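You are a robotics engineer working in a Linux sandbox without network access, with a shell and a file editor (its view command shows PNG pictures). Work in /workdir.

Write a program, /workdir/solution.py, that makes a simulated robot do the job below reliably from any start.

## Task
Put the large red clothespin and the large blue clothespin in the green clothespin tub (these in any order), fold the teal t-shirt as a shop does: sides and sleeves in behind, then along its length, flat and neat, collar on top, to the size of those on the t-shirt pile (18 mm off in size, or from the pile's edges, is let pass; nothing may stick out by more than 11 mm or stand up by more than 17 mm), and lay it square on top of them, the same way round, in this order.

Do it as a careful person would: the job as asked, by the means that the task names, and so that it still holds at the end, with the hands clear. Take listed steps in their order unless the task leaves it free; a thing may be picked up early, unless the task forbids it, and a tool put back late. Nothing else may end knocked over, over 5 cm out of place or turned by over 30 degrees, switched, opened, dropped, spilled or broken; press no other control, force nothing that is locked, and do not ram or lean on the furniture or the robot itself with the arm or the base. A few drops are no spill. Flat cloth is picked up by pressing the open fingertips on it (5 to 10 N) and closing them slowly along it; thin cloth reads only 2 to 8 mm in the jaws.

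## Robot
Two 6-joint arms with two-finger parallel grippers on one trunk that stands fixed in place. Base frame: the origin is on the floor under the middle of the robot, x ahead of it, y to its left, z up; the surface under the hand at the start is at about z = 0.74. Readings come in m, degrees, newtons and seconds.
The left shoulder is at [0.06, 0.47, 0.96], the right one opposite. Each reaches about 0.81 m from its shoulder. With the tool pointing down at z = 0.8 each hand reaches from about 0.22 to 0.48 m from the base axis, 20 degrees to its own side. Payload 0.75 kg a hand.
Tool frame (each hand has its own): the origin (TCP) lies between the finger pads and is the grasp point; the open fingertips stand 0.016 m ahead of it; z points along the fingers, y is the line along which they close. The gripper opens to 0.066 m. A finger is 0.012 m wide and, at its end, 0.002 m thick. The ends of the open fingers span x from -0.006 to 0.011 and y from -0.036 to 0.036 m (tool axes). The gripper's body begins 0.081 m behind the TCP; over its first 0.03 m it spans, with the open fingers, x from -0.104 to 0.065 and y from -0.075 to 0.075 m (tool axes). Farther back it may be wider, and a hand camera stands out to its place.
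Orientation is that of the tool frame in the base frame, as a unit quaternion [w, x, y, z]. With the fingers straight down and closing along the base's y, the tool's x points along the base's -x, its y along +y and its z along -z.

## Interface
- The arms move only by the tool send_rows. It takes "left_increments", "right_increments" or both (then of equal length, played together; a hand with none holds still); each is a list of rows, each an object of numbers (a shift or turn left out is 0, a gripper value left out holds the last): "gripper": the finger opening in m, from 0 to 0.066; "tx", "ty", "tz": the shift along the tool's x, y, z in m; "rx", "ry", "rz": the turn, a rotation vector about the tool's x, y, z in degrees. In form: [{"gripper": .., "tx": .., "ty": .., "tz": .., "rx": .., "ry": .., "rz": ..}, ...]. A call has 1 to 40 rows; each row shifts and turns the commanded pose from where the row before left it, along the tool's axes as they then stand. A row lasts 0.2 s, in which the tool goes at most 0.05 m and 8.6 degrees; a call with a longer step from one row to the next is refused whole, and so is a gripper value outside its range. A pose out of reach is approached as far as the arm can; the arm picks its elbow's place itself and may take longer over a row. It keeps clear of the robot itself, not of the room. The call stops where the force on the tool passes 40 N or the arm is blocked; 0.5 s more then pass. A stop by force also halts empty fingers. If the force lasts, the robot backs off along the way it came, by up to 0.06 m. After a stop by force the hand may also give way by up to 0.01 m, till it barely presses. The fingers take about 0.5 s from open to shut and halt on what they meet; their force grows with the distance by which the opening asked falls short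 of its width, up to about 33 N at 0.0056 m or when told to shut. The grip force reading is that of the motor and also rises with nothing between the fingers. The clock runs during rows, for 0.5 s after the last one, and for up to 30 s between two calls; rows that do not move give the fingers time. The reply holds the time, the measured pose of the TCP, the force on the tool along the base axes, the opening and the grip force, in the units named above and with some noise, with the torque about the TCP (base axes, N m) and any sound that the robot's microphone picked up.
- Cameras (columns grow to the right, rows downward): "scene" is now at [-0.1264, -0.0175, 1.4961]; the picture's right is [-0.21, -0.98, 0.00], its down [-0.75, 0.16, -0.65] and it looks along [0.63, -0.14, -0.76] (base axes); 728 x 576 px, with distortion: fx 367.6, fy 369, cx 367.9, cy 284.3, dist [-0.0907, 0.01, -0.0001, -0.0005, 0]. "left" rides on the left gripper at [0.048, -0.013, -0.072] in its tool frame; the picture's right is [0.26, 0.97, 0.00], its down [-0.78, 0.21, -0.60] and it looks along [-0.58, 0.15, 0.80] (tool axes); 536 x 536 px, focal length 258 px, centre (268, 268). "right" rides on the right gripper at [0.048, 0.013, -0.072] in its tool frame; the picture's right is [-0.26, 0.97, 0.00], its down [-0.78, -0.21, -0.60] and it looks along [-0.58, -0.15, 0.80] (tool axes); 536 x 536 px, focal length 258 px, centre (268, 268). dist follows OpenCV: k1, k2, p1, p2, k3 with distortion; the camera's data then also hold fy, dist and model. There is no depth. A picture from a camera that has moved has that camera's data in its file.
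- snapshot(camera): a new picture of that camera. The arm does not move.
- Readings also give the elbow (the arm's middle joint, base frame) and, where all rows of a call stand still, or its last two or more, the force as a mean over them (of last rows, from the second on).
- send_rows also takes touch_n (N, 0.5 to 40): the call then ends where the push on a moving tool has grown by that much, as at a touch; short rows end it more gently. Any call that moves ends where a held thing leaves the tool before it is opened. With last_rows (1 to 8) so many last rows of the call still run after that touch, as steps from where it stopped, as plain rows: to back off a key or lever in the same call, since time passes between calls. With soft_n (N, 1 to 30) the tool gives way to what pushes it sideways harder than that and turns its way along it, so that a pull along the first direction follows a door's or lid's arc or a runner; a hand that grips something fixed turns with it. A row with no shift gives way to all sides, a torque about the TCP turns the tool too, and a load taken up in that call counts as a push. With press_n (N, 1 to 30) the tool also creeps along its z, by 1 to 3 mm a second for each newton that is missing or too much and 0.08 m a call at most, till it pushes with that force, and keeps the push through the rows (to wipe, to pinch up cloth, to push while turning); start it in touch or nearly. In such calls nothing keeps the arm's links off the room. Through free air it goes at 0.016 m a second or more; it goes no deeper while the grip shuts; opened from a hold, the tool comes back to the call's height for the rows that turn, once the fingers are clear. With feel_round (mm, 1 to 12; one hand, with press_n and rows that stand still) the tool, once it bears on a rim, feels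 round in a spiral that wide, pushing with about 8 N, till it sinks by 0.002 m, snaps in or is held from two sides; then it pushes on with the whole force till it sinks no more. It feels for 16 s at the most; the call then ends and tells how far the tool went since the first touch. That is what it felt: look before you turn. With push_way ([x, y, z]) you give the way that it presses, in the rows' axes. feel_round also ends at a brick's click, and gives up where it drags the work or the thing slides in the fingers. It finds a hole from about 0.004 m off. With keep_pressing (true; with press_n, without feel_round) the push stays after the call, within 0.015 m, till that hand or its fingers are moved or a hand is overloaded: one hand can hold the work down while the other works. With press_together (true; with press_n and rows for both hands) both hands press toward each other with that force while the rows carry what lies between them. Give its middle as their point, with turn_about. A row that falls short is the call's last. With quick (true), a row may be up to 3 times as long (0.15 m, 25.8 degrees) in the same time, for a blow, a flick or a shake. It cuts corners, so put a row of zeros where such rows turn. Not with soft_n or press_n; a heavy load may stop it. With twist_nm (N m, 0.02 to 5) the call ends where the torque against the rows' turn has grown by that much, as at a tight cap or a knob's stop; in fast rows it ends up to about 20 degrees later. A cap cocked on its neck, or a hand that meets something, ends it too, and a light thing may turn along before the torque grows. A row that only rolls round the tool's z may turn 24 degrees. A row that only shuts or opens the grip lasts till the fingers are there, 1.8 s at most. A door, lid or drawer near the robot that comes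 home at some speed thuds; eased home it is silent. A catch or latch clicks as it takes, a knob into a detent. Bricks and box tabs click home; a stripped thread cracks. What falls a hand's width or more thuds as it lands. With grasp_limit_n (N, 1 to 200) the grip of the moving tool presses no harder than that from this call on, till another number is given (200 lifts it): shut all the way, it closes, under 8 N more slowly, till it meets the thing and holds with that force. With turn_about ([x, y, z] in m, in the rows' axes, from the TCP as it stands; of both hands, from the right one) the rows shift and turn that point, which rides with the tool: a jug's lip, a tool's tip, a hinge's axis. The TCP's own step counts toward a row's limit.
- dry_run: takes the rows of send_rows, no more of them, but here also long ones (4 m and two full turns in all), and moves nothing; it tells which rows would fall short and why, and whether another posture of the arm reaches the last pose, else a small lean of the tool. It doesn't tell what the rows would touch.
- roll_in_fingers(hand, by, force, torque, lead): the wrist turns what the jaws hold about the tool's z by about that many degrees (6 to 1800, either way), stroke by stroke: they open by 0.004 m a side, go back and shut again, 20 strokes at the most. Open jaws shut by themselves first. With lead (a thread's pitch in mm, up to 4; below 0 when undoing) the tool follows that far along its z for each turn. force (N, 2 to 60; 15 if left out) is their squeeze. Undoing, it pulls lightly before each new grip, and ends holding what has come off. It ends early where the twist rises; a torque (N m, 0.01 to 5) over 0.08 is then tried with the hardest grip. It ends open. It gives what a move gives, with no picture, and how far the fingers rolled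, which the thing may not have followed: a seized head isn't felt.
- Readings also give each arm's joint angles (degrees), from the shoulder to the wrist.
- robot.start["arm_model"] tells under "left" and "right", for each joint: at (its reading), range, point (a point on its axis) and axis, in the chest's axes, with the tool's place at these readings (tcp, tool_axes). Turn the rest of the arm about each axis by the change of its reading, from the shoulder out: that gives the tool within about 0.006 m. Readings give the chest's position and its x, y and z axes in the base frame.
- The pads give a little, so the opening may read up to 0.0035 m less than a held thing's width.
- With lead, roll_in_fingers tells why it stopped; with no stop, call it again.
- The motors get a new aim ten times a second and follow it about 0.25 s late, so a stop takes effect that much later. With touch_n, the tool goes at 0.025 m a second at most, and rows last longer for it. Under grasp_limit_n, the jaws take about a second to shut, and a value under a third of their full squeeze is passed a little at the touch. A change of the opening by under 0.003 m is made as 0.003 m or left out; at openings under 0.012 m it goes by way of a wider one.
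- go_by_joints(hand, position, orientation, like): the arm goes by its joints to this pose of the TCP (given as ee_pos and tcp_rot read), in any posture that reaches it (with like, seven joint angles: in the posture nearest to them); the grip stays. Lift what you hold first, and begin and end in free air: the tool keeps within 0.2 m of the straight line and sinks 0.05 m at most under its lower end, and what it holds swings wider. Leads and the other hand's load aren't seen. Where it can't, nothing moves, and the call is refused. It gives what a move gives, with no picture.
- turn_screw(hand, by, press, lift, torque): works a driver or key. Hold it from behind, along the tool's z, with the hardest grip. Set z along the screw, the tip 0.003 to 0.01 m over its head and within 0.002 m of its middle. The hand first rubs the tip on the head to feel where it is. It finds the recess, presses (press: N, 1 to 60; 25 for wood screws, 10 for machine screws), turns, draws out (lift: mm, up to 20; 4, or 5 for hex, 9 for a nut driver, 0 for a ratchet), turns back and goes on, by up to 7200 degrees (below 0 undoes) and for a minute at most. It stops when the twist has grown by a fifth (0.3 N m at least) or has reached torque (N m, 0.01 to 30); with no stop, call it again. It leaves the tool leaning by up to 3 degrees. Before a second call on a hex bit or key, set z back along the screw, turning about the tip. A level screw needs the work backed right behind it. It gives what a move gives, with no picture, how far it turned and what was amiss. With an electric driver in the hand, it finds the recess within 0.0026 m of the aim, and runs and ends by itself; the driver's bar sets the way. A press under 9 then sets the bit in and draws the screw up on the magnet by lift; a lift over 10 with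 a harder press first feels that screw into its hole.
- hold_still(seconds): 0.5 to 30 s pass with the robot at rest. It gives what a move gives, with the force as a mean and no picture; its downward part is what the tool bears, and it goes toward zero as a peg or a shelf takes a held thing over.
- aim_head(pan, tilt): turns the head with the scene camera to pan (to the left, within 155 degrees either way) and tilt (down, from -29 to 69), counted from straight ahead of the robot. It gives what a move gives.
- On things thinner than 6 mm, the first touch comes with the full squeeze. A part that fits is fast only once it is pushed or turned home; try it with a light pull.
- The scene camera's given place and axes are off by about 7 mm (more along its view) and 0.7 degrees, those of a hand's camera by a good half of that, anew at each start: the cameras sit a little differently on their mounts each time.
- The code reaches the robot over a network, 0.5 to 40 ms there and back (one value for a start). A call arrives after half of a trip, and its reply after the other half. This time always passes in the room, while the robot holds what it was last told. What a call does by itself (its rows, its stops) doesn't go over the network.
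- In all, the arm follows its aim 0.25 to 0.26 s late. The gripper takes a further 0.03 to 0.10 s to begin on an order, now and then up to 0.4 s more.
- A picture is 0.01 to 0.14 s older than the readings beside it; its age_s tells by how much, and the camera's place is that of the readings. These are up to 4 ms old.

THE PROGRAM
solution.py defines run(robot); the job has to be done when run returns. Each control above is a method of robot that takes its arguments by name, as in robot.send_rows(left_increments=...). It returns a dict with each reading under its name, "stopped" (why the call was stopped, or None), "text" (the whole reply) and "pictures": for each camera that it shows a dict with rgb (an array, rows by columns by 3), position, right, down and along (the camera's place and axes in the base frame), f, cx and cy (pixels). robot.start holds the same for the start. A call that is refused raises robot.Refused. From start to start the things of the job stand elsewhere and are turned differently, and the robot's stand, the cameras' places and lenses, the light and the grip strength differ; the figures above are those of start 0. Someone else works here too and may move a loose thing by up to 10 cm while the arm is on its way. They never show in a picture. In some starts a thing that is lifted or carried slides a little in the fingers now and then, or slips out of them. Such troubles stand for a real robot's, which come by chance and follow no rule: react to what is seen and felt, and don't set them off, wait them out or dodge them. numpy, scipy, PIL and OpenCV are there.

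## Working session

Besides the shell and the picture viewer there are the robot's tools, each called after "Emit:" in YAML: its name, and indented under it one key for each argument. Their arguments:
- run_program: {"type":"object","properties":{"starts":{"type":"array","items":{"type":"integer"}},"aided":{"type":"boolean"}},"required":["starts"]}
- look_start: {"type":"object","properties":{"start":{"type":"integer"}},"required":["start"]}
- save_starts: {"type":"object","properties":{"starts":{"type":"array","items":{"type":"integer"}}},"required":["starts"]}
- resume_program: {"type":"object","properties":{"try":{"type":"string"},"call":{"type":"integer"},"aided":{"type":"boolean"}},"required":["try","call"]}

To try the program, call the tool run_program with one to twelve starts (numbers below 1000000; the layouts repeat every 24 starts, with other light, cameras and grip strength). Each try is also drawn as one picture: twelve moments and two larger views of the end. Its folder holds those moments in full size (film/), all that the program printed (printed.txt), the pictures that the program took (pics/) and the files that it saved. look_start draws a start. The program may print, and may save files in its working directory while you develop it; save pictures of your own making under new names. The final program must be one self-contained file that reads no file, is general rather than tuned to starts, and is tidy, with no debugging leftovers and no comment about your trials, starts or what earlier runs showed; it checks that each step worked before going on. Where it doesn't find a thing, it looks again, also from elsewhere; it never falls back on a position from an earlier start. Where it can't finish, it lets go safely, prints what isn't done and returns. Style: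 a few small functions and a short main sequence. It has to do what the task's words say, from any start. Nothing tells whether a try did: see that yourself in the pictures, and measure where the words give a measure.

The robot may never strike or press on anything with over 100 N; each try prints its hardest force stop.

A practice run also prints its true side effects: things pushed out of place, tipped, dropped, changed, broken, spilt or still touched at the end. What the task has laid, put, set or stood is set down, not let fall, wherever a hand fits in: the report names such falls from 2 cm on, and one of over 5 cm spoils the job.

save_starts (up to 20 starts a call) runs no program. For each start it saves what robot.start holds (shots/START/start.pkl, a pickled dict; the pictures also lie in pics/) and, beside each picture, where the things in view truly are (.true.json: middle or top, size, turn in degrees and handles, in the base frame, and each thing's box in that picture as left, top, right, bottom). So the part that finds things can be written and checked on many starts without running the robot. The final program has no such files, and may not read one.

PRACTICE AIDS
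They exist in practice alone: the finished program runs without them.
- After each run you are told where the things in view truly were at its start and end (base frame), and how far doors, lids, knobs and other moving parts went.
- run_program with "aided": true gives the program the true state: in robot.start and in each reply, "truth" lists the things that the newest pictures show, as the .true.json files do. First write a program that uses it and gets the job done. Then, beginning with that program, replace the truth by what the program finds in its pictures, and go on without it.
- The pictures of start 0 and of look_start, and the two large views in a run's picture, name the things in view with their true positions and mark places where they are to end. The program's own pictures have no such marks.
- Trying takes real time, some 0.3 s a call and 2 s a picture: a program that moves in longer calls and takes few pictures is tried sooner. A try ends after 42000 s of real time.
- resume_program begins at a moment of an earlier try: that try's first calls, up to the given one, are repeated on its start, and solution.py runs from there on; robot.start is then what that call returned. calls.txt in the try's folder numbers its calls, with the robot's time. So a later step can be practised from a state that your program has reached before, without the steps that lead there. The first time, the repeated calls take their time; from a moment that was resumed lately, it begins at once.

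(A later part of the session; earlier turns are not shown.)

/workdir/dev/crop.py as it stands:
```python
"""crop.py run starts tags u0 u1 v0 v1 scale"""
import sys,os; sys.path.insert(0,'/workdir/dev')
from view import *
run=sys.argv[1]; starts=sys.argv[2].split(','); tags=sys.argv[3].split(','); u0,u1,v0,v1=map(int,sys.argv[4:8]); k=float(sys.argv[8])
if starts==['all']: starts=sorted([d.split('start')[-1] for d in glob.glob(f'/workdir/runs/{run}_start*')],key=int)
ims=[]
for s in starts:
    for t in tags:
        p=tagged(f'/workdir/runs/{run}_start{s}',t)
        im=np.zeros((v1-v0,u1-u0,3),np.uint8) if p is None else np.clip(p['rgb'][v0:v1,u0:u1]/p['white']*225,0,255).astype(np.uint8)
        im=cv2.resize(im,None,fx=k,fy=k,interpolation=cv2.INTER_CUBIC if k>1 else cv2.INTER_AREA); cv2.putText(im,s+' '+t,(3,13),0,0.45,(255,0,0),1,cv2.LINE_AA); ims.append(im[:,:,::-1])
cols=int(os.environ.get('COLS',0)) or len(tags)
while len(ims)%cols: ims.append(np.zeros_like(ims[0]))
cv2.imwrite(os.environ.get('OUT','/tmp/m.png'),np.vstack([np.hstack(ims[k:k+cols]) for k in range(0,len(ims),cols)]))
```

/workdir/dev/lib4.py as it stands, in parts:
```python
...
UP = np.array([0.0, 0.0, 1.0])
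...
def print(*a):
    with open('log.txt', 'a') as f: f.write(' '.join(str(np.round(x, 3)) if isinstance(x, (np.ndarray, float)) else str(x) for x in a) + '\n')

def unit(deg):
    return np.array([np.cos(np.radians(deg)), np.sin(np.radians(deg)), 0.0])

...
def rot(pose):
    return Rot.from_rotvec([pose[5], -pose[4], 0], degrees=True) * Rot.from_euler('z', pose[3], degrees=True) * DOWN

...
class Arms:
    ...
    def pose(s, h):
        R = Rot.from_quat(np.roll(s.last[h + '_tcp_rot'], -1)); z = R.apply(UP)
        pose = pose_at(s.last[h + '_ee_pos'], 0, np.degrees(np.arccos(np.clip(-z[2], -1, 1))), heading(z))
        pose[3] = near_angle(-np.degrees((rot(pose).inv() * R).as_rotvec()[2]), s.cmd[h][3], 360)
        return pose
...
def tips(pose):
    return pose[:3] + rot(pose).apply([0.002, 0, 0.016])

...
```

View /tmp/m.png

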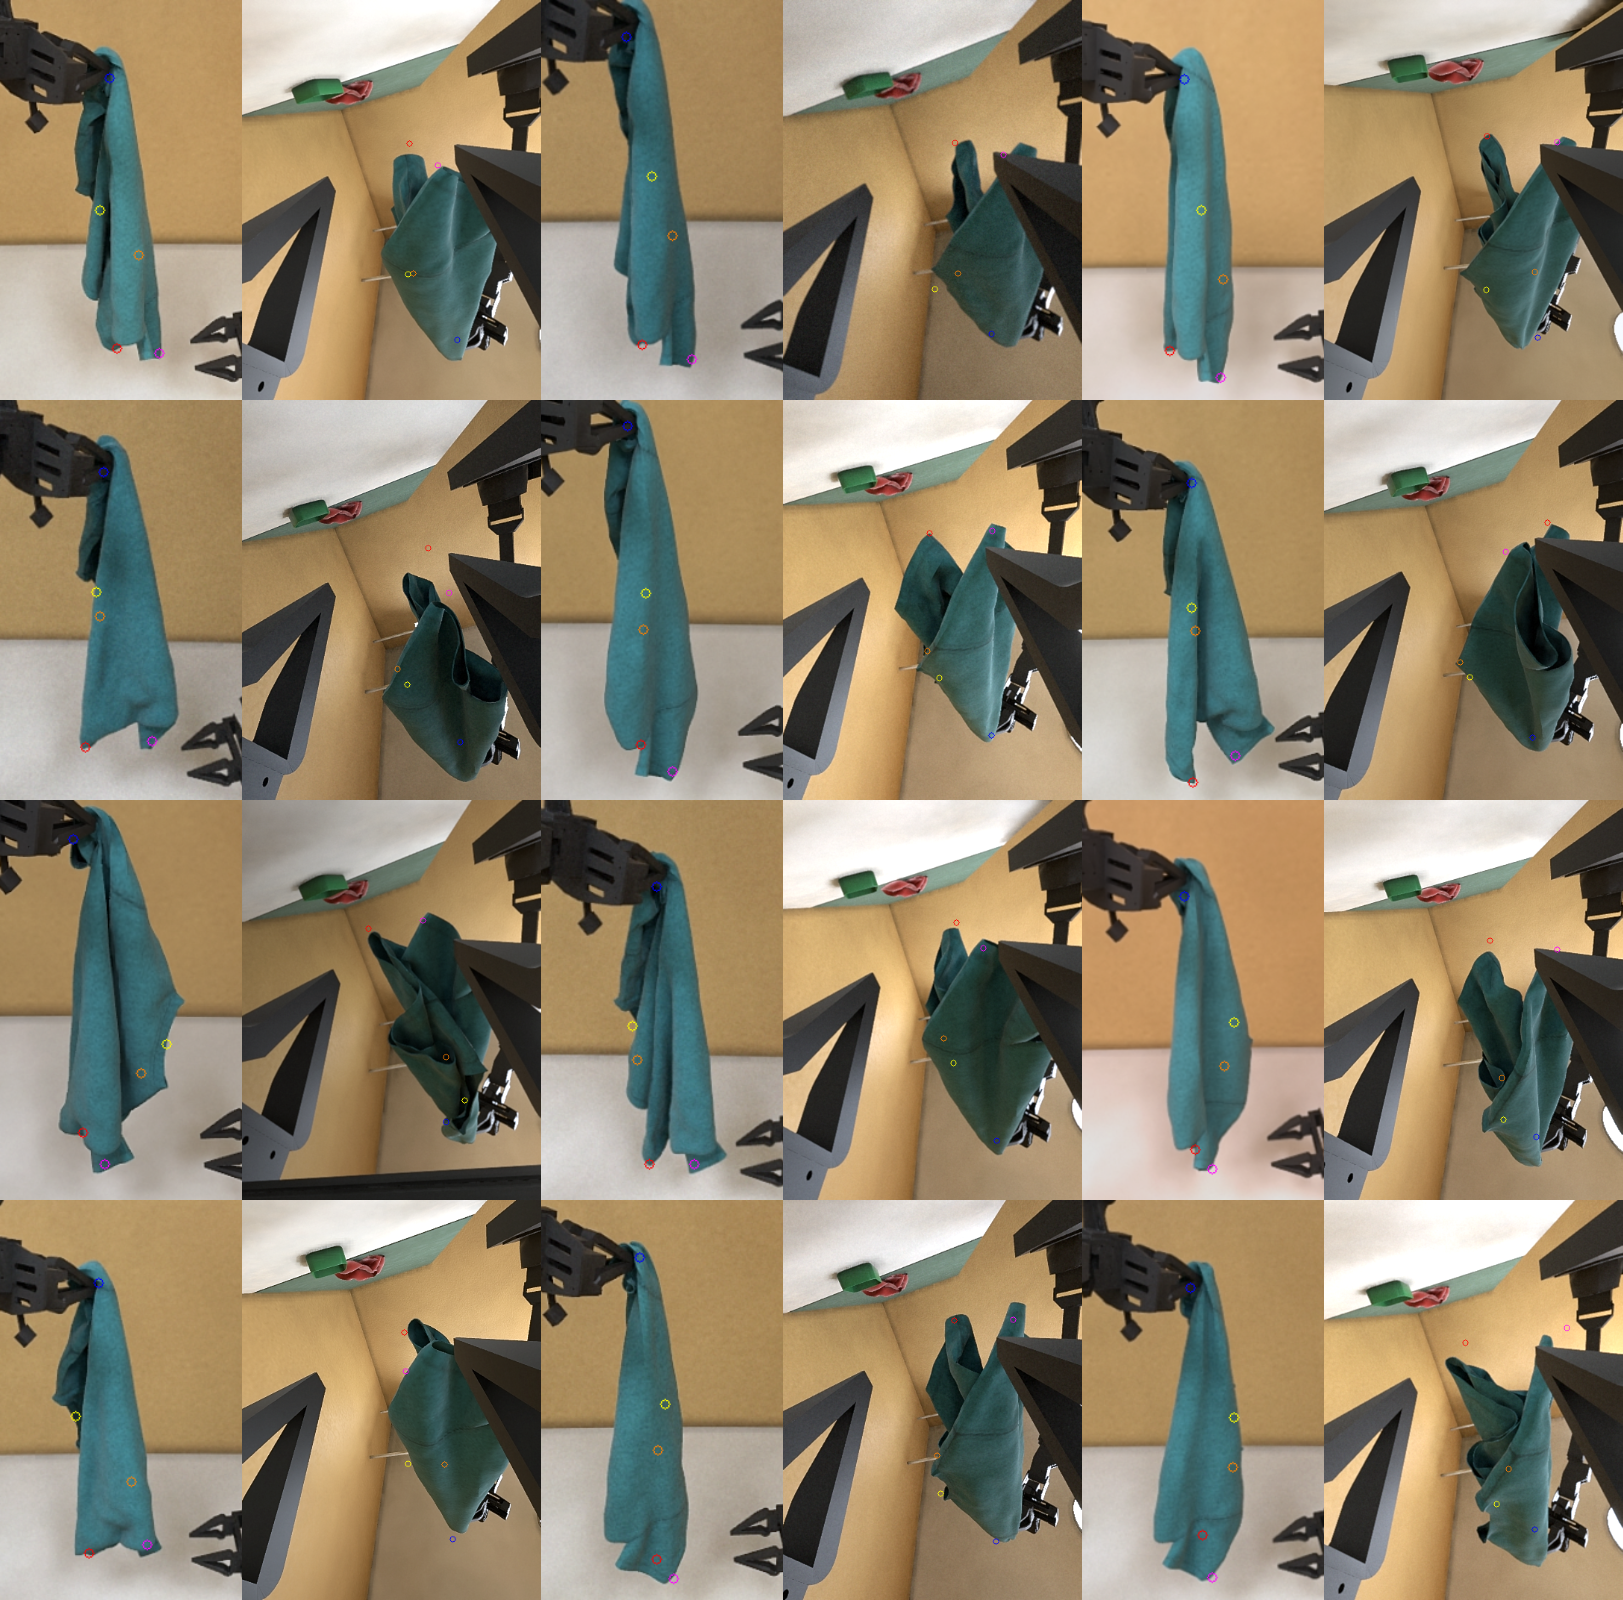

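```bash
cd /workdir; cat > /tmp/v2.py <<'EOF'
import sys,re,ast; sys.path.insert(0,'/workdir/dev')
import numpy as np, lib4
from lib4 import *
import builtins; print=builtins.print
for s in [0,1,4,5,6,10,15,16,23,3,7,17]:
    d=f'/workdir/runs/020_start{s}'; pose={}; out=[]; first=True
    for l in open(d+'/log.txt'):
        m=re.match(r'#\d+ t=(\S+) r=\d+ ([lr]) \[(.*?)\] \[(.*?)\]',l)
        if m: pose[m[2]]=np.array(m[3].split()+m[4].split(),float); t=float(m[1])
        if l.startswith('variant'): var=l.strip()
        m=re.match(r'strip \[(.*?)\] (\S+) (\S+)',l)
        if m: so=np.array(m[1].split(),float); sa=float(m[2])
        m=re.match(r'#\d+ snap scene (\S+) own=(\[\[.*?\]\]) neck=(\[.*?\])',l)
        if m and m[1] in('strip','Mup','Mhang','over0','laid0','over1','laid1'):
            own=np.array(ast.literal_eval(m[2])); neck=np.array(ast.literal_eval(m[3]))
            if m[1]=='strip': strip=(own,neck); continue
            a,b=tips(pose['l']),tips(pose['r']); v=(a-b)*[1,1,0]; v/=np.linalg.norm(v); c=(a+b)/2
            if first:
                o,n=strip; out.append('strip '+str(np.round((np.r_[o,[n]]-so)@unit(sa+90)*1000).astype(int))); first=False
            lean=[int(np.degrees(np.arcsin(-sg*rot(pose[h]).apply(UP)@v))) for h,sg in (('l',1),('r',-1))]
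            out.append(f'{m[1]}@{t:.0f} {np.round((np.r_[own,[neck]]-c)@v*1000).astype(int)} dz={np.round((own[2:,2]-c[2])*1000).astype(int)} lean{lean}')
    print(s,var); print('   '+'\n   '.join(o for o in out if not o.startswith(('over1',))))
EOF
python3 /tmp/v2.py
```

```text
0 variant (0.35, 0.02, 0.044, 0, 'L', 1, 0)
   strip [ 55 -29  61 -55  -9]
   Mup@164 [ 94 -76  -8   6   4] dz=[-193 -173] lean[7, 35]
   Mhang@169 [113 -97 -33  12   9] dz=[-209 -176] lean[16, 29]
   over0@173 [  88 -108  -47   11   19] dz=[-212 -168] lean[69, 30]
   laid0@177 [ 125 -121  -65    7    9] dz=[-18  -7] lean[38, 22]
1 variant (0.35, 0.026, 0.056, 0, 'arc', 2, 0)
   strip [ 50 -30  59 -51 -12]
   Mup@160 [ 50 -40 -26 -26  -3] dz=[-152 -144] lean[7, 34]
   Mhang@166 [ 52 -54 -28 -22  -8] dz=[-156 -145] lean[17, 29]
   over0@169 [ 27 -63 -38 -18  -9] dz=[-153 -138] lean[72, 30]
   laid0@174 [ 74 -74 -45 -11  -8] dz=[-12   1] lean[38, 28]
   laid1@183 [ 69 -67 -35  -5  -5] dz=[-17  -8] lean[40, 22]
4 variant (0.335, 0.02, 0.056, 0, 'arc', 1, 0)
   strip [ 41 -55  23 -19 -23]
   Mup@161 [110 -74   3  26 -19] dz=[-149 -177] lean[1, 38]
   Mhang@166 [ 110 -103    0   33   -5] dz=[-171 -179] lean[14, 29]
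   over0@169 [  73 -108   -7   34    6] dz=[-176 -161] lean[61, 31]
   laid0@174 [ 118 -134   -6   54    4] dz=[-12 -11] lean[37, 24]
5 variant (0.365, 0.022, 0.05, 0, 'L', 2, 0)
   strip [ 42 -24  46 -57  -3]
   Mup@162 [ 96 -40   4  -4 -39] dz=[-154 -165] lean[4, 32]
   Mhang@168 [103 -58 -10   2 -30] dz=[-166 -166] lean[17, 30]
   over0@171 [ 78 -60 -18  -6 -28] dz=[-163 -158] lean[66, 37]
   laid0@176 [132 -78 -18  -3 -41] dz=[-3  1] lean[32, 32]
   laid1@185 [114 -89 -29  -8 -39] dz=[-7 -9] lean[34, 26]
6 variant (0.35, 0.032, 0.056, 0, 'L', 1, 0)
   strip [ 42 -42  48  -6 -29]
   Mup@159 [ 91 -34 -19  55 -46] dz=[-157 -186] lean[5, 34]
   Mhang@164 [ 85 -38 -19  55 -52] dz=[-159 -189] lean[14, 30]
   over0@167 [ 47 -54 -32  30 -70] dz=[-158 -192] lean[61, 31]
   laid0@172 [ 82 -61 -28  60 -64] dz=[ -2 -14] lean[31, 22]
10 variant (0.335, 0.026, 0.044, 0, 'L', 2, 0.01)
   strip [ 70 -36  56 -46   0]
   Mup@161 [103 -45  -8   9 -15] dz=[-181 -166] lean[1, 33]
   Mhang@167 [ 92 -53 -31  -7 -19] dz=[-190 -161] lean[14, 33]
   over0@170 [ 54 -55 -33  -4 -16] dz=[-192 -155] lean[58, 32]
   laid0@174 [115 -35 -18  14   8] dz=[-9 -7] lean[47, 26]
   laid1@183 [ 95 -52 -35   6  -2] dz=[-21 -13] lean[48, 25]
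15 variant (0.35, 0.02, 0.056, 0, 'arc', 2, 0.01)
   strip [ 40 -83  17 -40 -25]
   Mup@165 [ 89 -96   2   8 -19] dz=[-176 -172] lean[6, 32]
   Mhang@171 [  79 -107  -10   -1  -37] dz=[-181 -179] lean[16, 29]
   over0@174 [  57 -108  -15    3  -18] dz=[-188 -167] lean[58, 31]
   laid0@179 [  95 -102   -4   23   -5] dz=[-16  -4] lean[42, 22]
   laid1@189 [  96 -102    3   29    4] dz=[-13  -3] lean[40, 25]
16 variant (0.365, 0.026, 0.056, 0, 'arc', 1, 0)
   strip [ 27  16  42 -36  11]
   Mup@161 [ 70 -16 -12 -20 -13] dz=[-138 -142] lean[5, 38]
   Mhang@166 [ 75 -68 -40  -6 -15] dz=[-140 -139] lean[15, 29]
   over0@169 [ 56 -80 -42  -1 -19] dz=[-135 -139] lean[56, 30]
   laid0@174 [ 78 -72 -47  19 -17] dz=[-11  -7] lean[32, 22]
23 variant (0.35, 0.024, 0.05, 0, 'L', 2, 0)
   strip [ 52 -31  35 -42  -7]
   Mup@152 [ 90 -52  12   9   3] dz=[-162 -172] lean[7, 36]
   Mhang@158 [ 84 -64   3   3   8] dz=[-179 -170] lean[17, 32]
   over0@161 [ 44 -80  -9  -6   0] dz=[-183 -162] lean[65, 31]
   laid0@166 [ 71 -93  -2   2   6] dz=[-2  1] lean[38, 23]
   laid1@175 [  74 -104    1   14    1] dz=[ 0 -5] lean[38, 26]
3 variant (0.385, 0.022, 0.05, 1, 'L', 2, 0)
   strip [ 28 -19  65 -60  -9]
   Mup@156 [ 54 -41  10 -24 -10] dz=[-166 -155] lean[11, 59]
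   Mhang@162 [ 46 -42 -14 -20 -31] dz=[-161 -159] lean[16, 60]
   over0@165 [ 22 -39 -25 -26 -35] dz=[-161 -149] lean[50, 60]
   laid0@169 [ 70 -21  13  -2  11] dz=[-3  7] lean[31, 48]
   laid1@178 [ 72 -20  -2 -12  10] dz=[3 3] lean[35, 45]
7 variant (0.385, 0.022, 0.05, 1, 'arc', 1, 0)
   strip [ 46 -36  43 -50 -10]
   Mup@160 [ 62 -39 -11   5 -23] dz=[-154 -161] lean[10, 70]
   Mhang@166 [ 51 -64 -24  -2 -38] dz=[-152 -161] lean[20, 59]
   over0@169 [ 41 -58 -34  -8 -28] dz=[-158 -153] lean[59, 60]
   laid0@174 [ 85 -47 -34   3 -19] dz=[-11   6] lean[16, 49]
17 variant (0.385, 0.028, 0.05, 1, 'L', 1, 0)
   strip [ 64 -52  20 -32 -35]
   Mup@161 [ 74 -54   6  33 -22] dz=[-150 -175] lean[10, 66]
   Mhang@166 [ 75 -74 -24  35 -48] dz=[-148 -184] lean[17, 60]
   over0@169 [ 32 -74 -33  11 -52] dz=[-151 -177] lean[54, 60]
   laid0@174 [ 84 -68 -27  58 -24] dz=[ -3 -14] lean[20, 47]
```

```bash
cd /workdir; for s in 0 1 4 5 6 10 15 16 23 3 7 17; do echo "== $s $(grep variant runs/020_start$s/log.txt)"; grep -v '!!' runs/020_start$s/log.txt | sed -n '/^strip /,/pinched M/p' | grep -E -B1 '^nip|^offset' | grep -v '^--' | grep -v snap | sed 's/t=.*err=/err=/' | cut -c1-100 | tr '\n' ';' ; echo; done; OUT=/tmp/m.png COLS=6 python3 dev/crop.py 020 1,16,23,10 Mprer,Mr0,Mr1,Mprel,Ml0,Ml1 68 468 60 400 0.75
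```

```text
== 0 variant (0.35, 0.02, 0.044, 0, 'L', 1, 0)
offset -1 0 0.941;#61 err=[ 6  4 10] F=[2.6, 7.1, 4.6] w=0.0022;nip right 0.02 0.002 [ 0.306  0.114  0.76   7.093 24.403  6.158];#64 err=[ 5  6 12] F=[-3.6, -12.2, 7.1] w=0.0048;nip right 0.026 0.005 [ 0.312  0.114  0.76  12.175 20.837  7.641];#67 err=[ 5  6 14] F=[0.8, 6.3, 6.8] w=0.0056;nip right 0.017 0.006 [ 0.303  0.114  0.76   7.093 24.403  6.158];offset -12 -1 0.945;#72 err=[ 5 -8 15] F=[4.3, -3.5, 13.2] w=0.007;nip left 0.02 0.007 [ 4.62000e-01  1.23000e-01  7.58000e-01 -1.77242e+02 -1.19860e+01;
== 1 variant (0.35, 0.026, 0.056, 0, 'arc', 2, 0)
offset 3 -1 0.931;#61 err=[ 3  7 12] F=[1.4, 9.0, 9.3] w=0.006;nip right 0.026 0.006 [ 0.314  0.11   0.761  7.077 24.405  6.151];#64 err=[ 5  6 15] F=[-2.8, -9.7, 8.6] w=0.0077;nip right 0.032 0.008 [ 0.321  0.11   0.76  12.159 20.839  7.635];offset -3 -1 0.962;#69 err=[ 5 -6 15] F=[-0.6, 1.5, 9.3] w=0.0065;nip left 0.026 0.006 [ 4.65000e-01  1.19000e-01  7.58000e-01 -1.77258e+02 -1.19860e+01;
== 4 variant (0.335, 0.02, 0.056, 0, 'arc', 1, 0)
offset -2 -1 0.941;#66 err=[ 8  3 10] F=[0.7, 1.1, 6.4] w=0.0075;nip right 0.02 0.008 [ 0.301  0.099  0.759  6.559 21.856  2.513];offset -6 0 0.981;#71 err=[10 -5 16] F=[-1.6, 0.4, 10.7] w=0.0074;nip left 0.02 0.007 [ 4.71000e-01  1.04000e-01  7.58000e-01 -1.78441e+02 -8.99700e+00;
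== 5 variant (0.365, 0.022, 0.05, 0, 'L', 2, 0)
offset -1 -1 0.907;#60 err=[ 6  5 14] F=[1.2, 4.0, 5.9] w=0.0044;nip right 0.022 0.004 [ 0.31   0.119  0.761 11.675 26.763  8.719];#63 err=[ 4  6 16] F=[0.0, -0.8, 8.1] w=0.0066;nip right 0.028 0.007 [ 0.316  0.119  0.761 11.675 26.763  8.719];offset 3 -2 0.947;#68 err=[ 5 -1 11] F=[-10.1, 7.6, 9.4] w=0.0064;nip left 0.022 0.006 [ 4.70000e-01  1.25000e-01  7.58000e-01 -1.77577e+02 -1.19890e+01;
== 6 variant (0.35, 0.032, 0.056, 0, 'L', 1, 0)
offset -2 -1 0.926;#58 err=[ 9  6 16] F=[-1.3, -7.0, 9.2] w=0.0061;nip right 0.032 0.006 [ 0.298  0.13   0.761 15.365 29.029 11.245];#61 err=[10  7 18] F=[0.0, -3.1, 11.0] w=0.0061;nip right 0.038 0.006 [ 0.306  0.13   0.762 14.866 22.483 12.377];#64 err=[11  6 20] F=[0.5, 1.0, 12.5] w=0.0065;nip right 0.029 0.006 [ 0.295  0.13   0.761 15.365 29.029 11.245];offset -1 1 0.961;#69 err=[ 6 -7 13] F=[-0.3, -0.1, 11.3] w=0.0061;nip left 0.032 0.006 [ 4.56000e-01  1.39000e-01  7.58000e-01 -1.78803e+02 -1.19970e+01;#72 err=[ 6 -8 15] F=[-3.5, 1.9, 13.4] w=0.0061;nip left 0.038 0.006 [ 4.50000e-01  1.39000e-01  7.58000e-01 -1.78803e+02 -1.19970e+01;#75 err=[  4 -13  17] F=[-1.7, -0.1, 13.9] w=0.0061;nip left 0.029 0.006 [ 4.59000e-01  1.40000e-01  7.58000e-01 -1.78803e+02 -1.19970e+01;
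== 10 variant (0.335, 0.026, 0.044, 0, 'L', 2, 0.01)
offset 1 0 0.938;#61 err=[-1  8 13] F=[3.8, 12.5, 7.2] w=0.0061;nip right 0.026 0.006 [ 0.317  0.099  0.76   6.004 15.58   4.695];#64 err=[ 2  5 14] F=[-5.9, -15.4, 9.8] w=0.0034;nip right 0.032 0.003 [ 0.322  0.099  0.76   5.924 18.566  4.998];#67 err=[ 3  7 16] F=[-3.3, -10.1, 9.1] w=0.0082;nip right 0.023 0.008 [ 0.312  0.1    0.759  6.426 21.862  2.462];offset -4 0 0.986;#72 err=[ 8 -4 16] F=[-6.9, 4.6, 12.0] w=0.0054;nip left 0.026 0.005 [ 4.60000e-01  1.02000e-01  7.58000e-01 -1.78574e+02 -1.19960e+01;#75 err=[ 9 -4 17] F=[-6.6, 4.9, 14.6] w=0.0051;nip left 0.032 0.005 [ 4.54000e-01  1.01000e-01  7.58000e-01 -1.78574e+02 -1.19960e+01;#78 err=[ 6 -7 20] F=[-0.8, -2.2, 17.3] w=0.0071;nip left 0.023 0.007 [ 4.63000e-01  1.02000e-01  7.58000e-01 -1.78574e+02 -1.19960e+01;
== 15 variant (0.35, 0.02, 0.056, 0, 'arc', 2, 0.01)
offset 2 -1 0.924;#62 err=[ 2  5 10] F=[-4.0, -15.1, 7.6] w=0.0046;nip right 0.02 0.005 [ 0.312  0.118  0.761 10.648 23.974  7.659];#65 err=[ 5  5 13] F=[-3.5, -15.4, 8.6] w=0.0065;nip right 0.026 0.006 [ 0.317  0.118  0.761 10.565 26.927  8.199];offset -7 -1 0.979;#70 err=[ 9 -5 15] F=[4.1, -2.7, 13.2] w=0.0118;nip left 0.02 0.012 [ 4.60000e-01  1.23000e-01  7.58000e-01 -1.78687e+02 -1.19970e+01;
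== 16 variant (0.365, 0.026, 0.056, 0, 'arc', 1, 0)
offset 0 1 0.936;#62 err=[ 2  6 14] F=[1.8, 11.1, 7.3] w=0.0049;nip right 0.026 0.005 [ 0.296  0.125  0.761  9.606 27.06   7.747];#65 err=[ 3  5 15] F=[2.5, 8.0, 8.3] w=0.0046;nip right 0.032 0.005 [ 0.303  0.124  0.761 14.689 23.375  9.33 ];#68 err=[ 4  7 18] F=[-3.3, -13.0, 12.3] w=0.0049;nip right 0.023 0.005 [ 0.293  0.125  0.761  9.606 27.06   7.747];offset 2 2 0.919;#73 err=[ 1 -5  8] F=[-4.9, 4.8, 8.1] w=0.0043;nip left 0.026 0.004 [ 4.57000e-01  1.28000e-01  7.58000e-01 -1.79645e+02 -1.20000e+01;#76 err=[ 3 -4 10] F=[-7.4, 6.0, 9.4] w=0.0046;nip left 0.032 0.005 [ 4.51000e-01  1.28000e-01  7.58000e-01 -1.79645e+02 -1.20000e+01;#79 err=[ 2 -5 12] F=[-6.6, 4.2, 12.0] w=0.0049;nip left 0.023 0.005 [ 4.60000e-01  1.28000e-01  7.58000e-01 -1.79645e+02 -1.20000e+01;
== 23 variant (0.35, 0.024, 0.05, 0, 'L', 2, 0)
offset 0 0 0.942;#61 err=[ 3  8 13] F=[-4.7, -13.1, 8.5] w=0.0067;nip right 0.024 0.007 [ 0.317  0.12   0.76  15.673 23.211  9.73 ];offset -4 0 0.956;#66 err=[ 7 -5 13] F=[2.6, -1.2, 12.2] w=0.0061;nip left 0.024 0.006 [ 4.63000e-01  1.27000e-01  7.58000e-01 -1.78662e+02 -1.19970e+01;#69 err=[ 7 -5 15] F=[-8.0, 5.1, 13.5] w=0.0067;nip left 0.03 0.007 [ 4.57000e-01  1.27000e-01  7.58000e-01 -1.78662e+02 -1.19970e+01;
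== 3 variant (0.385, 0.022, 0.05, 1, 'L', 2, 0)
offset -3 -1 0.916;#64 err=[-4 11 13] F=[-4.7, -2.2, 8.0] w=0.0063;nip right sweep 0.006;offset -7 -1 0.926;#69 err=[ 3 -4 10] F=[-1.4, 2.3, 17.4] w=0.0063;nip left 0.022 0.006 [ 4.62000e-01  1.61000e-01  7.58000e-01 -1.75929e+02 -1.19700e+01;#72 err=[ 3 -2 12] F=[-5.0, 4.8, 19.5] w=0.0069;nip left 0.028 0.007 [ 4.56000e-01  1.60000e-01  7.58000e-01 -1.75929e+02 -1.19700e+01;
== 7 variant (0.385, 0.022, 0.05, 1, 'arc', 1, 0)
offset -1 -1 0.908;#62 err=[-3 12 12] F=[2.4, 6.6, 6.4] w=0.0051;nip right sweep 0.005;offset -11 0 0.963;#67 err=[ 6 -4 12] F=[-5.0, 3.6, 11.1] w=0.0059;nip left 0.022 0.006 [ 4.5600e-01  1.6000e-01  7.5800e-01 -1.7752e+02 -1.1989e+01 -5.1900e-01];#70 err=[ 9 -5 14] F=[7.4, -4.2, 13.1] w=0.007;nip left 0.028 0.007 [ 4.5000e-01  1.6000e-01  7.5800e-01 -1.7752e+02 -1.1989e+01 -5.1900e-01];
== 17 variant (0.385, 0.028, 0.05, 1, 'L', 1, 0)
offset -3 2 0.92;#59 err=[-6  8 11] F=[4.4, 11.7, 3.9] w=0.004;nip right sweep 0.004;offset -5 0 0.979;#64 err=[ 8 -1 13] F=[6.0, -2.3, 12.4] w=0.0056;nip left 0.028 0.006 [ 4.64000e-01  1.72000e-01  7.58000e-01 -1.77811e+02 -1.19910e+01;#67 err=[ 8  0 15] F=[-3.2, 3.6, 12.8] w=0.0065;nip left 0.034 0.006 [ 4.58000e-01  1.71000e-01  7.58000e-01 -1.77811e+02 -1.19910e+01;
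```

View /tmp/m.png

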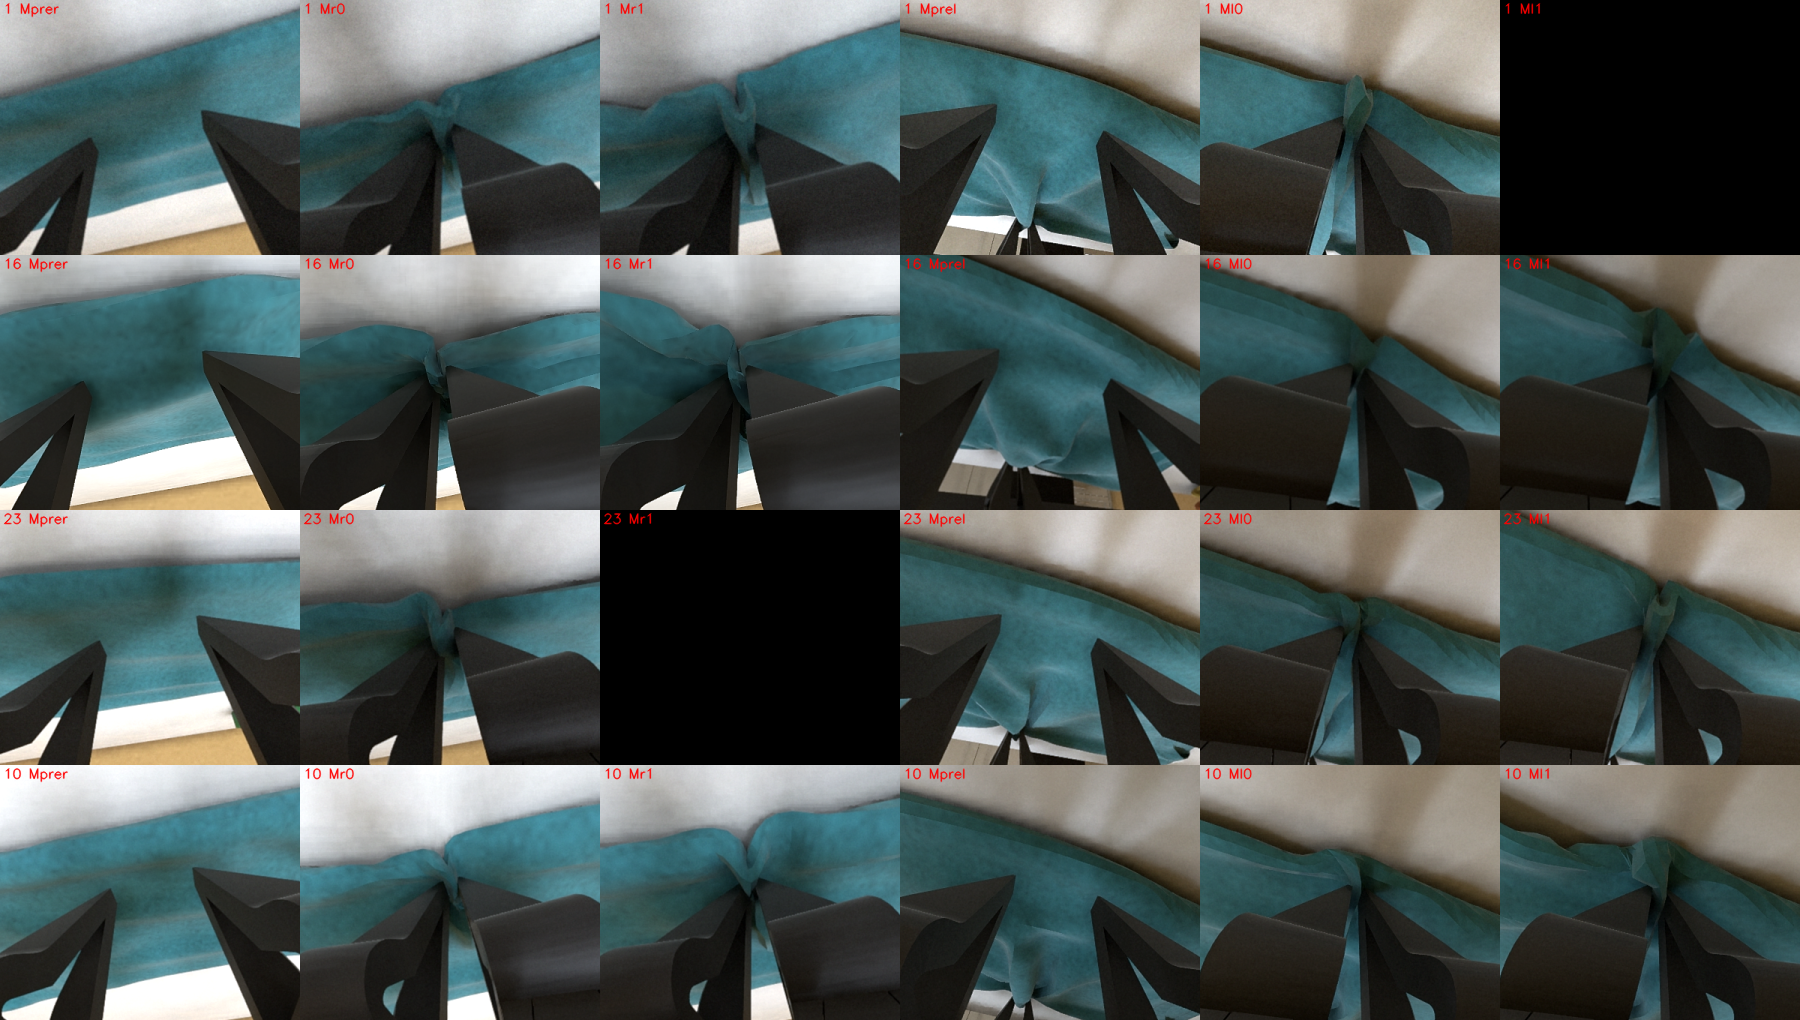

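```bash
cd /workdir; cat dev/fake.py; cat dev/t.py; cat dev/mk.py; grep -v '!!' runs/020_start23/log.txt | grep -E '^#[0-9]+ t=' | awk 'NR%9==1{print $1,$2,$3}' | tr '\n' ';'
```

```text
"""Run solution.py against a kinematic stand-in that replays given pictures."""
import sys, pickle, json, os, numpy as np
sys.path.insert(0,'/workdir/dev'); from cam import load
from scipy.spatial.transform import Rotation as Rot
class Fake:
    class Refused(Exception): pass
    def __init__(s,n,pics):
        s.start=pickle.load(open(f'/workdir/shots/{n}/start.pkl','rb')); s.truth=json.load(open(f'/workdir/shots/{n}/pics/000_scene.true.json'))['things']
        s.start['truth']=s.truth; s.r=dict(s.start); s.pics=pics; s.rows=0; s.tag=None
    def aim_head(s,**k): return s.r
    def send_rows(s,**k):
        s.r=dict(s.r); s.r['stopped']=None; s.r['text']=''
        for h in ('left','right'):
            rows=k.get(h+'_increments',[]); assert len(rows)<=40
            p=np.array(s.r[h+'_ee_pos'],float); R=Rot.from_quat(np.roll(s.r[h+'_tcp_rot'],-1))
            for row in rows:
                t=[row.get(a,0) for a in ('tx','ty','tz')]; w=[row.get(a,0) for a in ('rx','ry','rz')]
                assert np.linalg.norm(t)<=0.05 and np.linalg.norm(w)<=8.6,(t,w)
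                p=p+R.apply(t); R=R*Rot.from_rotvec(w,degrees=True)
                if 'gripper' in row: assert 0<=row['gripper']<=0.066; s.r[h+'_grip_width']=max(row['gripper'],0.004)
                sh=np.array([0.06,0.47 if h=='left' else -0.47,0.96]); d=np.linalg.norm(p-R.apply([0,0,0.2])-sh)
                if d>0.596: print('FAR',h,np.round(p,3),round(d,3))
                w=p-R.apply([0,0,0.2])-sh; yw=np.degrees(np.arctan2(w[1],w[0])); el=np.degrees(np.arcsin(w[2]/d)-np.arccos(min((d*d-0.0035)/(0.6*d),1)))
                F=Rot.from_euler('ZY',[yw,-(90+el)],degrees=True)*Rot.from_matrix(np.diag([-1.,1,-1])); q=(F.inv()*R).as_euler('ZYZ',degrees=True)
                if abs(q[0])>135 or q[1]<12 or q[1]>122 or abs(q[2])>171: print('WRIST',h,np.round(p,3),np.round(q),'t',s.r['t'])
                body=p+R.apply([[x,y,-0.081] for x in (-0.104,0.065) for y in (-0.075,0.075)])
                if body[:,2].min()<0.742: print('LOW',h,np.round(p,3),round(body[:,2].min(),3))
                if ((body[:,0]<0.17)&(body[:,2]<0.835)).any(): print('PLATE',h,np.round(p,3))
            s.r[h+'_ee_pos']=list(p); s.r[h+'_tcp_rot']=list(np.roll(R.as_quat(),1))
        s.rows+=max(len(v) for a,v in k.items() if a.endswith('increments')); s.r['t']=round(s.r['t']+0.5+0.2*max(len(v) for a,v in k.items() if a.endswith('increments')),1)
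        return s.r
    def snapshot(s,camera):
        tag=sys._getframe(2).f_locals.get('tag')
        p,tr=s.pics(camera,tag)
        return {'pictures':{camera:p},'truth':tr or s.truth}
import sys,glob; sys.path[:0]=['/workdir','/workdir/dev']
from fake import *
from view import tagged
import solution, cv2
S=solution
S.offset=lambda *a: np.zeros(3)
base=tagged('/workdir/runs/013_start0','flat')
def synth(poly,pile=None):
    p=dict(base); im=np.zeros_like(p['rgb']); im[:]=p['white'].astype(np.uint8)
    uv=S.project(p,np.c_[poly,np.full(len(poly),0.745)]); cv2.fillPoly(im,[(uv*16).astype(np.int32)],(70,150,150),shift=4)
    if pile is not None:
        q=np.array([pile+S.unit(Y)[:2]*a*0.122+S.unit(Y+90)[:2]*b*0.107 for a,b in ((1,1),(1,-1),(-1,-1),(-1,1))])
        cv2.fillPoly(im,[(S.project(p,np.c_[q,np.full(4,0.78)])*16).astype(np.int32)],(225,115,50),shift=4)
    p['rgb']=im; return p
half=[(0,0.172),(0.26,0.172),(0.255,0.2),(0.36,0.25),(0.415,0.165),(0.447,0.1075),(0.48,0.055),(0.466,0.02)]
sh=np.array(half+[(u,-v) for u,v in half[::-1]])
def pics(cam,tag):
    tr=None; pile=np.array([0.42,-0.45]); poly=np.array([[0.9,0],[0.91,0],[0.9,0.01]])
    if tag=='hang': tr=[dict(name='teal t',own_corners=[[0.343,0.081,0.894],[0.433,0.05,1.08],[0.42,-0.013,1.372],[0.435,0.0,0.894]],neck=[0,0,0],lies_open=0,top_z=0)]
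    elif tag=='lay1': tr=[dict(name='teal t',own_corners=[[0.56,0.19,0.74],[0.62,-0.13,0.74],[0.42,-0.013,1.372],[0.435,0.0,0.894]],neck=[0.3,0,0],lies_open=0,top_z=0)]
    elif tag=='Hapex': tr=[dict(name='teal t',own_corners=[[0.35,0.11,0.8],[0.45,0.11,0.8]],neck=[0.39,-0.10,0.8],lies_open=0,top_z=0)]
    elif tag not in ('start','heap'): tr=[dict(name='x')]
    y0=S.VARIANTS[K][0]+0.012; plan='D'; d=0.1
    if tag=='flat': poly=np.c_[0.685-sh[:,0],sh[:,1]]
    if tag=='R': poly=np.c_[0.27+0.17+np.maximum(sh[:,1],-0.172),0.205-sh[:,0]]
    if tag=='B': poly=np.c_[0.285+0.1075+np.maximum(sh[:,1],-0.1075),y0-sh[:,0]]
    if tag in('strip','Z0','Z1','Z2','p0','p1'): poly=np.c_[0.29+0.1075+np.clip(sh[:,1],-0.1075,0.1075)*0.95,y0-sh[:,0]]
    pk=np.c_[np.maximum(sh[:,0],0.236)-0.236,np.clip(sh[:,1],-0.1075,0.1075)]
    if tag in('H','Hapex'): poly=np.c_[0.3925+pk[:,1],0.13-pk[:,0] if plan=='H' else -0.13+pk[:,0]]
    if tag in('pack','packS','pack2','end') or tag in('p0','p1') and plan=='T': poly=np.array([0.6,0.08])-pk[:,:1]*S.unit(0)[:2]+pk[:,1:]*S.unit(90)[:2] if plan=='H' else pk*[1,1.05]+[0.28,0.13]
    if tag=='tuck': poly=np.c_[0.29+0.1075+np.clip(sh[:,1],-0.1075,0.1075)*0.95,y0+0.012-np.maximum(sh[:,0],d)]
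    if tag=='p1': pile=np.array([0.415,y0-0.48-0.122])
    if tag and tag[:3] in('mid','lai','end'): poly=np.array([0.415,y0-0.48-0.122])+(pk[:,:1]-0.125)*S.unit(Y)[:2]+pk[:,1:]*S.unit(Y+90)[:2]
    if tag=='start': return tagged(f'/workdir/runs/013_start{N}','start'),None
    return synth(poly,pile),tr
for N,K in [(0,int(a)) for a in sys.argv[1:]]:
    Y=15; S.STARTS=[-1]*12; S.STARTS[K]=N
    R=Fake(N,pics); solution.run(R); print(K,R.r['t'])
import sys
open('/workdir/solution.py','w').write('\n'.join(open(f).read() for f in sys.argv[1:]))
#2 t=4.5 r=3;#12 t=32.0 r=35;#24 t=53.6 r=344;#29 t=62.2 r=377;#35 t=79.3 r=479;#41 t=94.8 r=624;#51 t=112.2 r=796;#63 t=137.9 r=888;#74 t=156.3 r=1268;#80 t=165.7 r=1433;#88 t=191.9 r=1699;
```

```bash
cd /workdir; COLS=6 python3 dev/view.py 020 all lay1,flat,R 0.16 0.86 -0.36 0.36 0.0025 0.745
```

```text
(no output)
```

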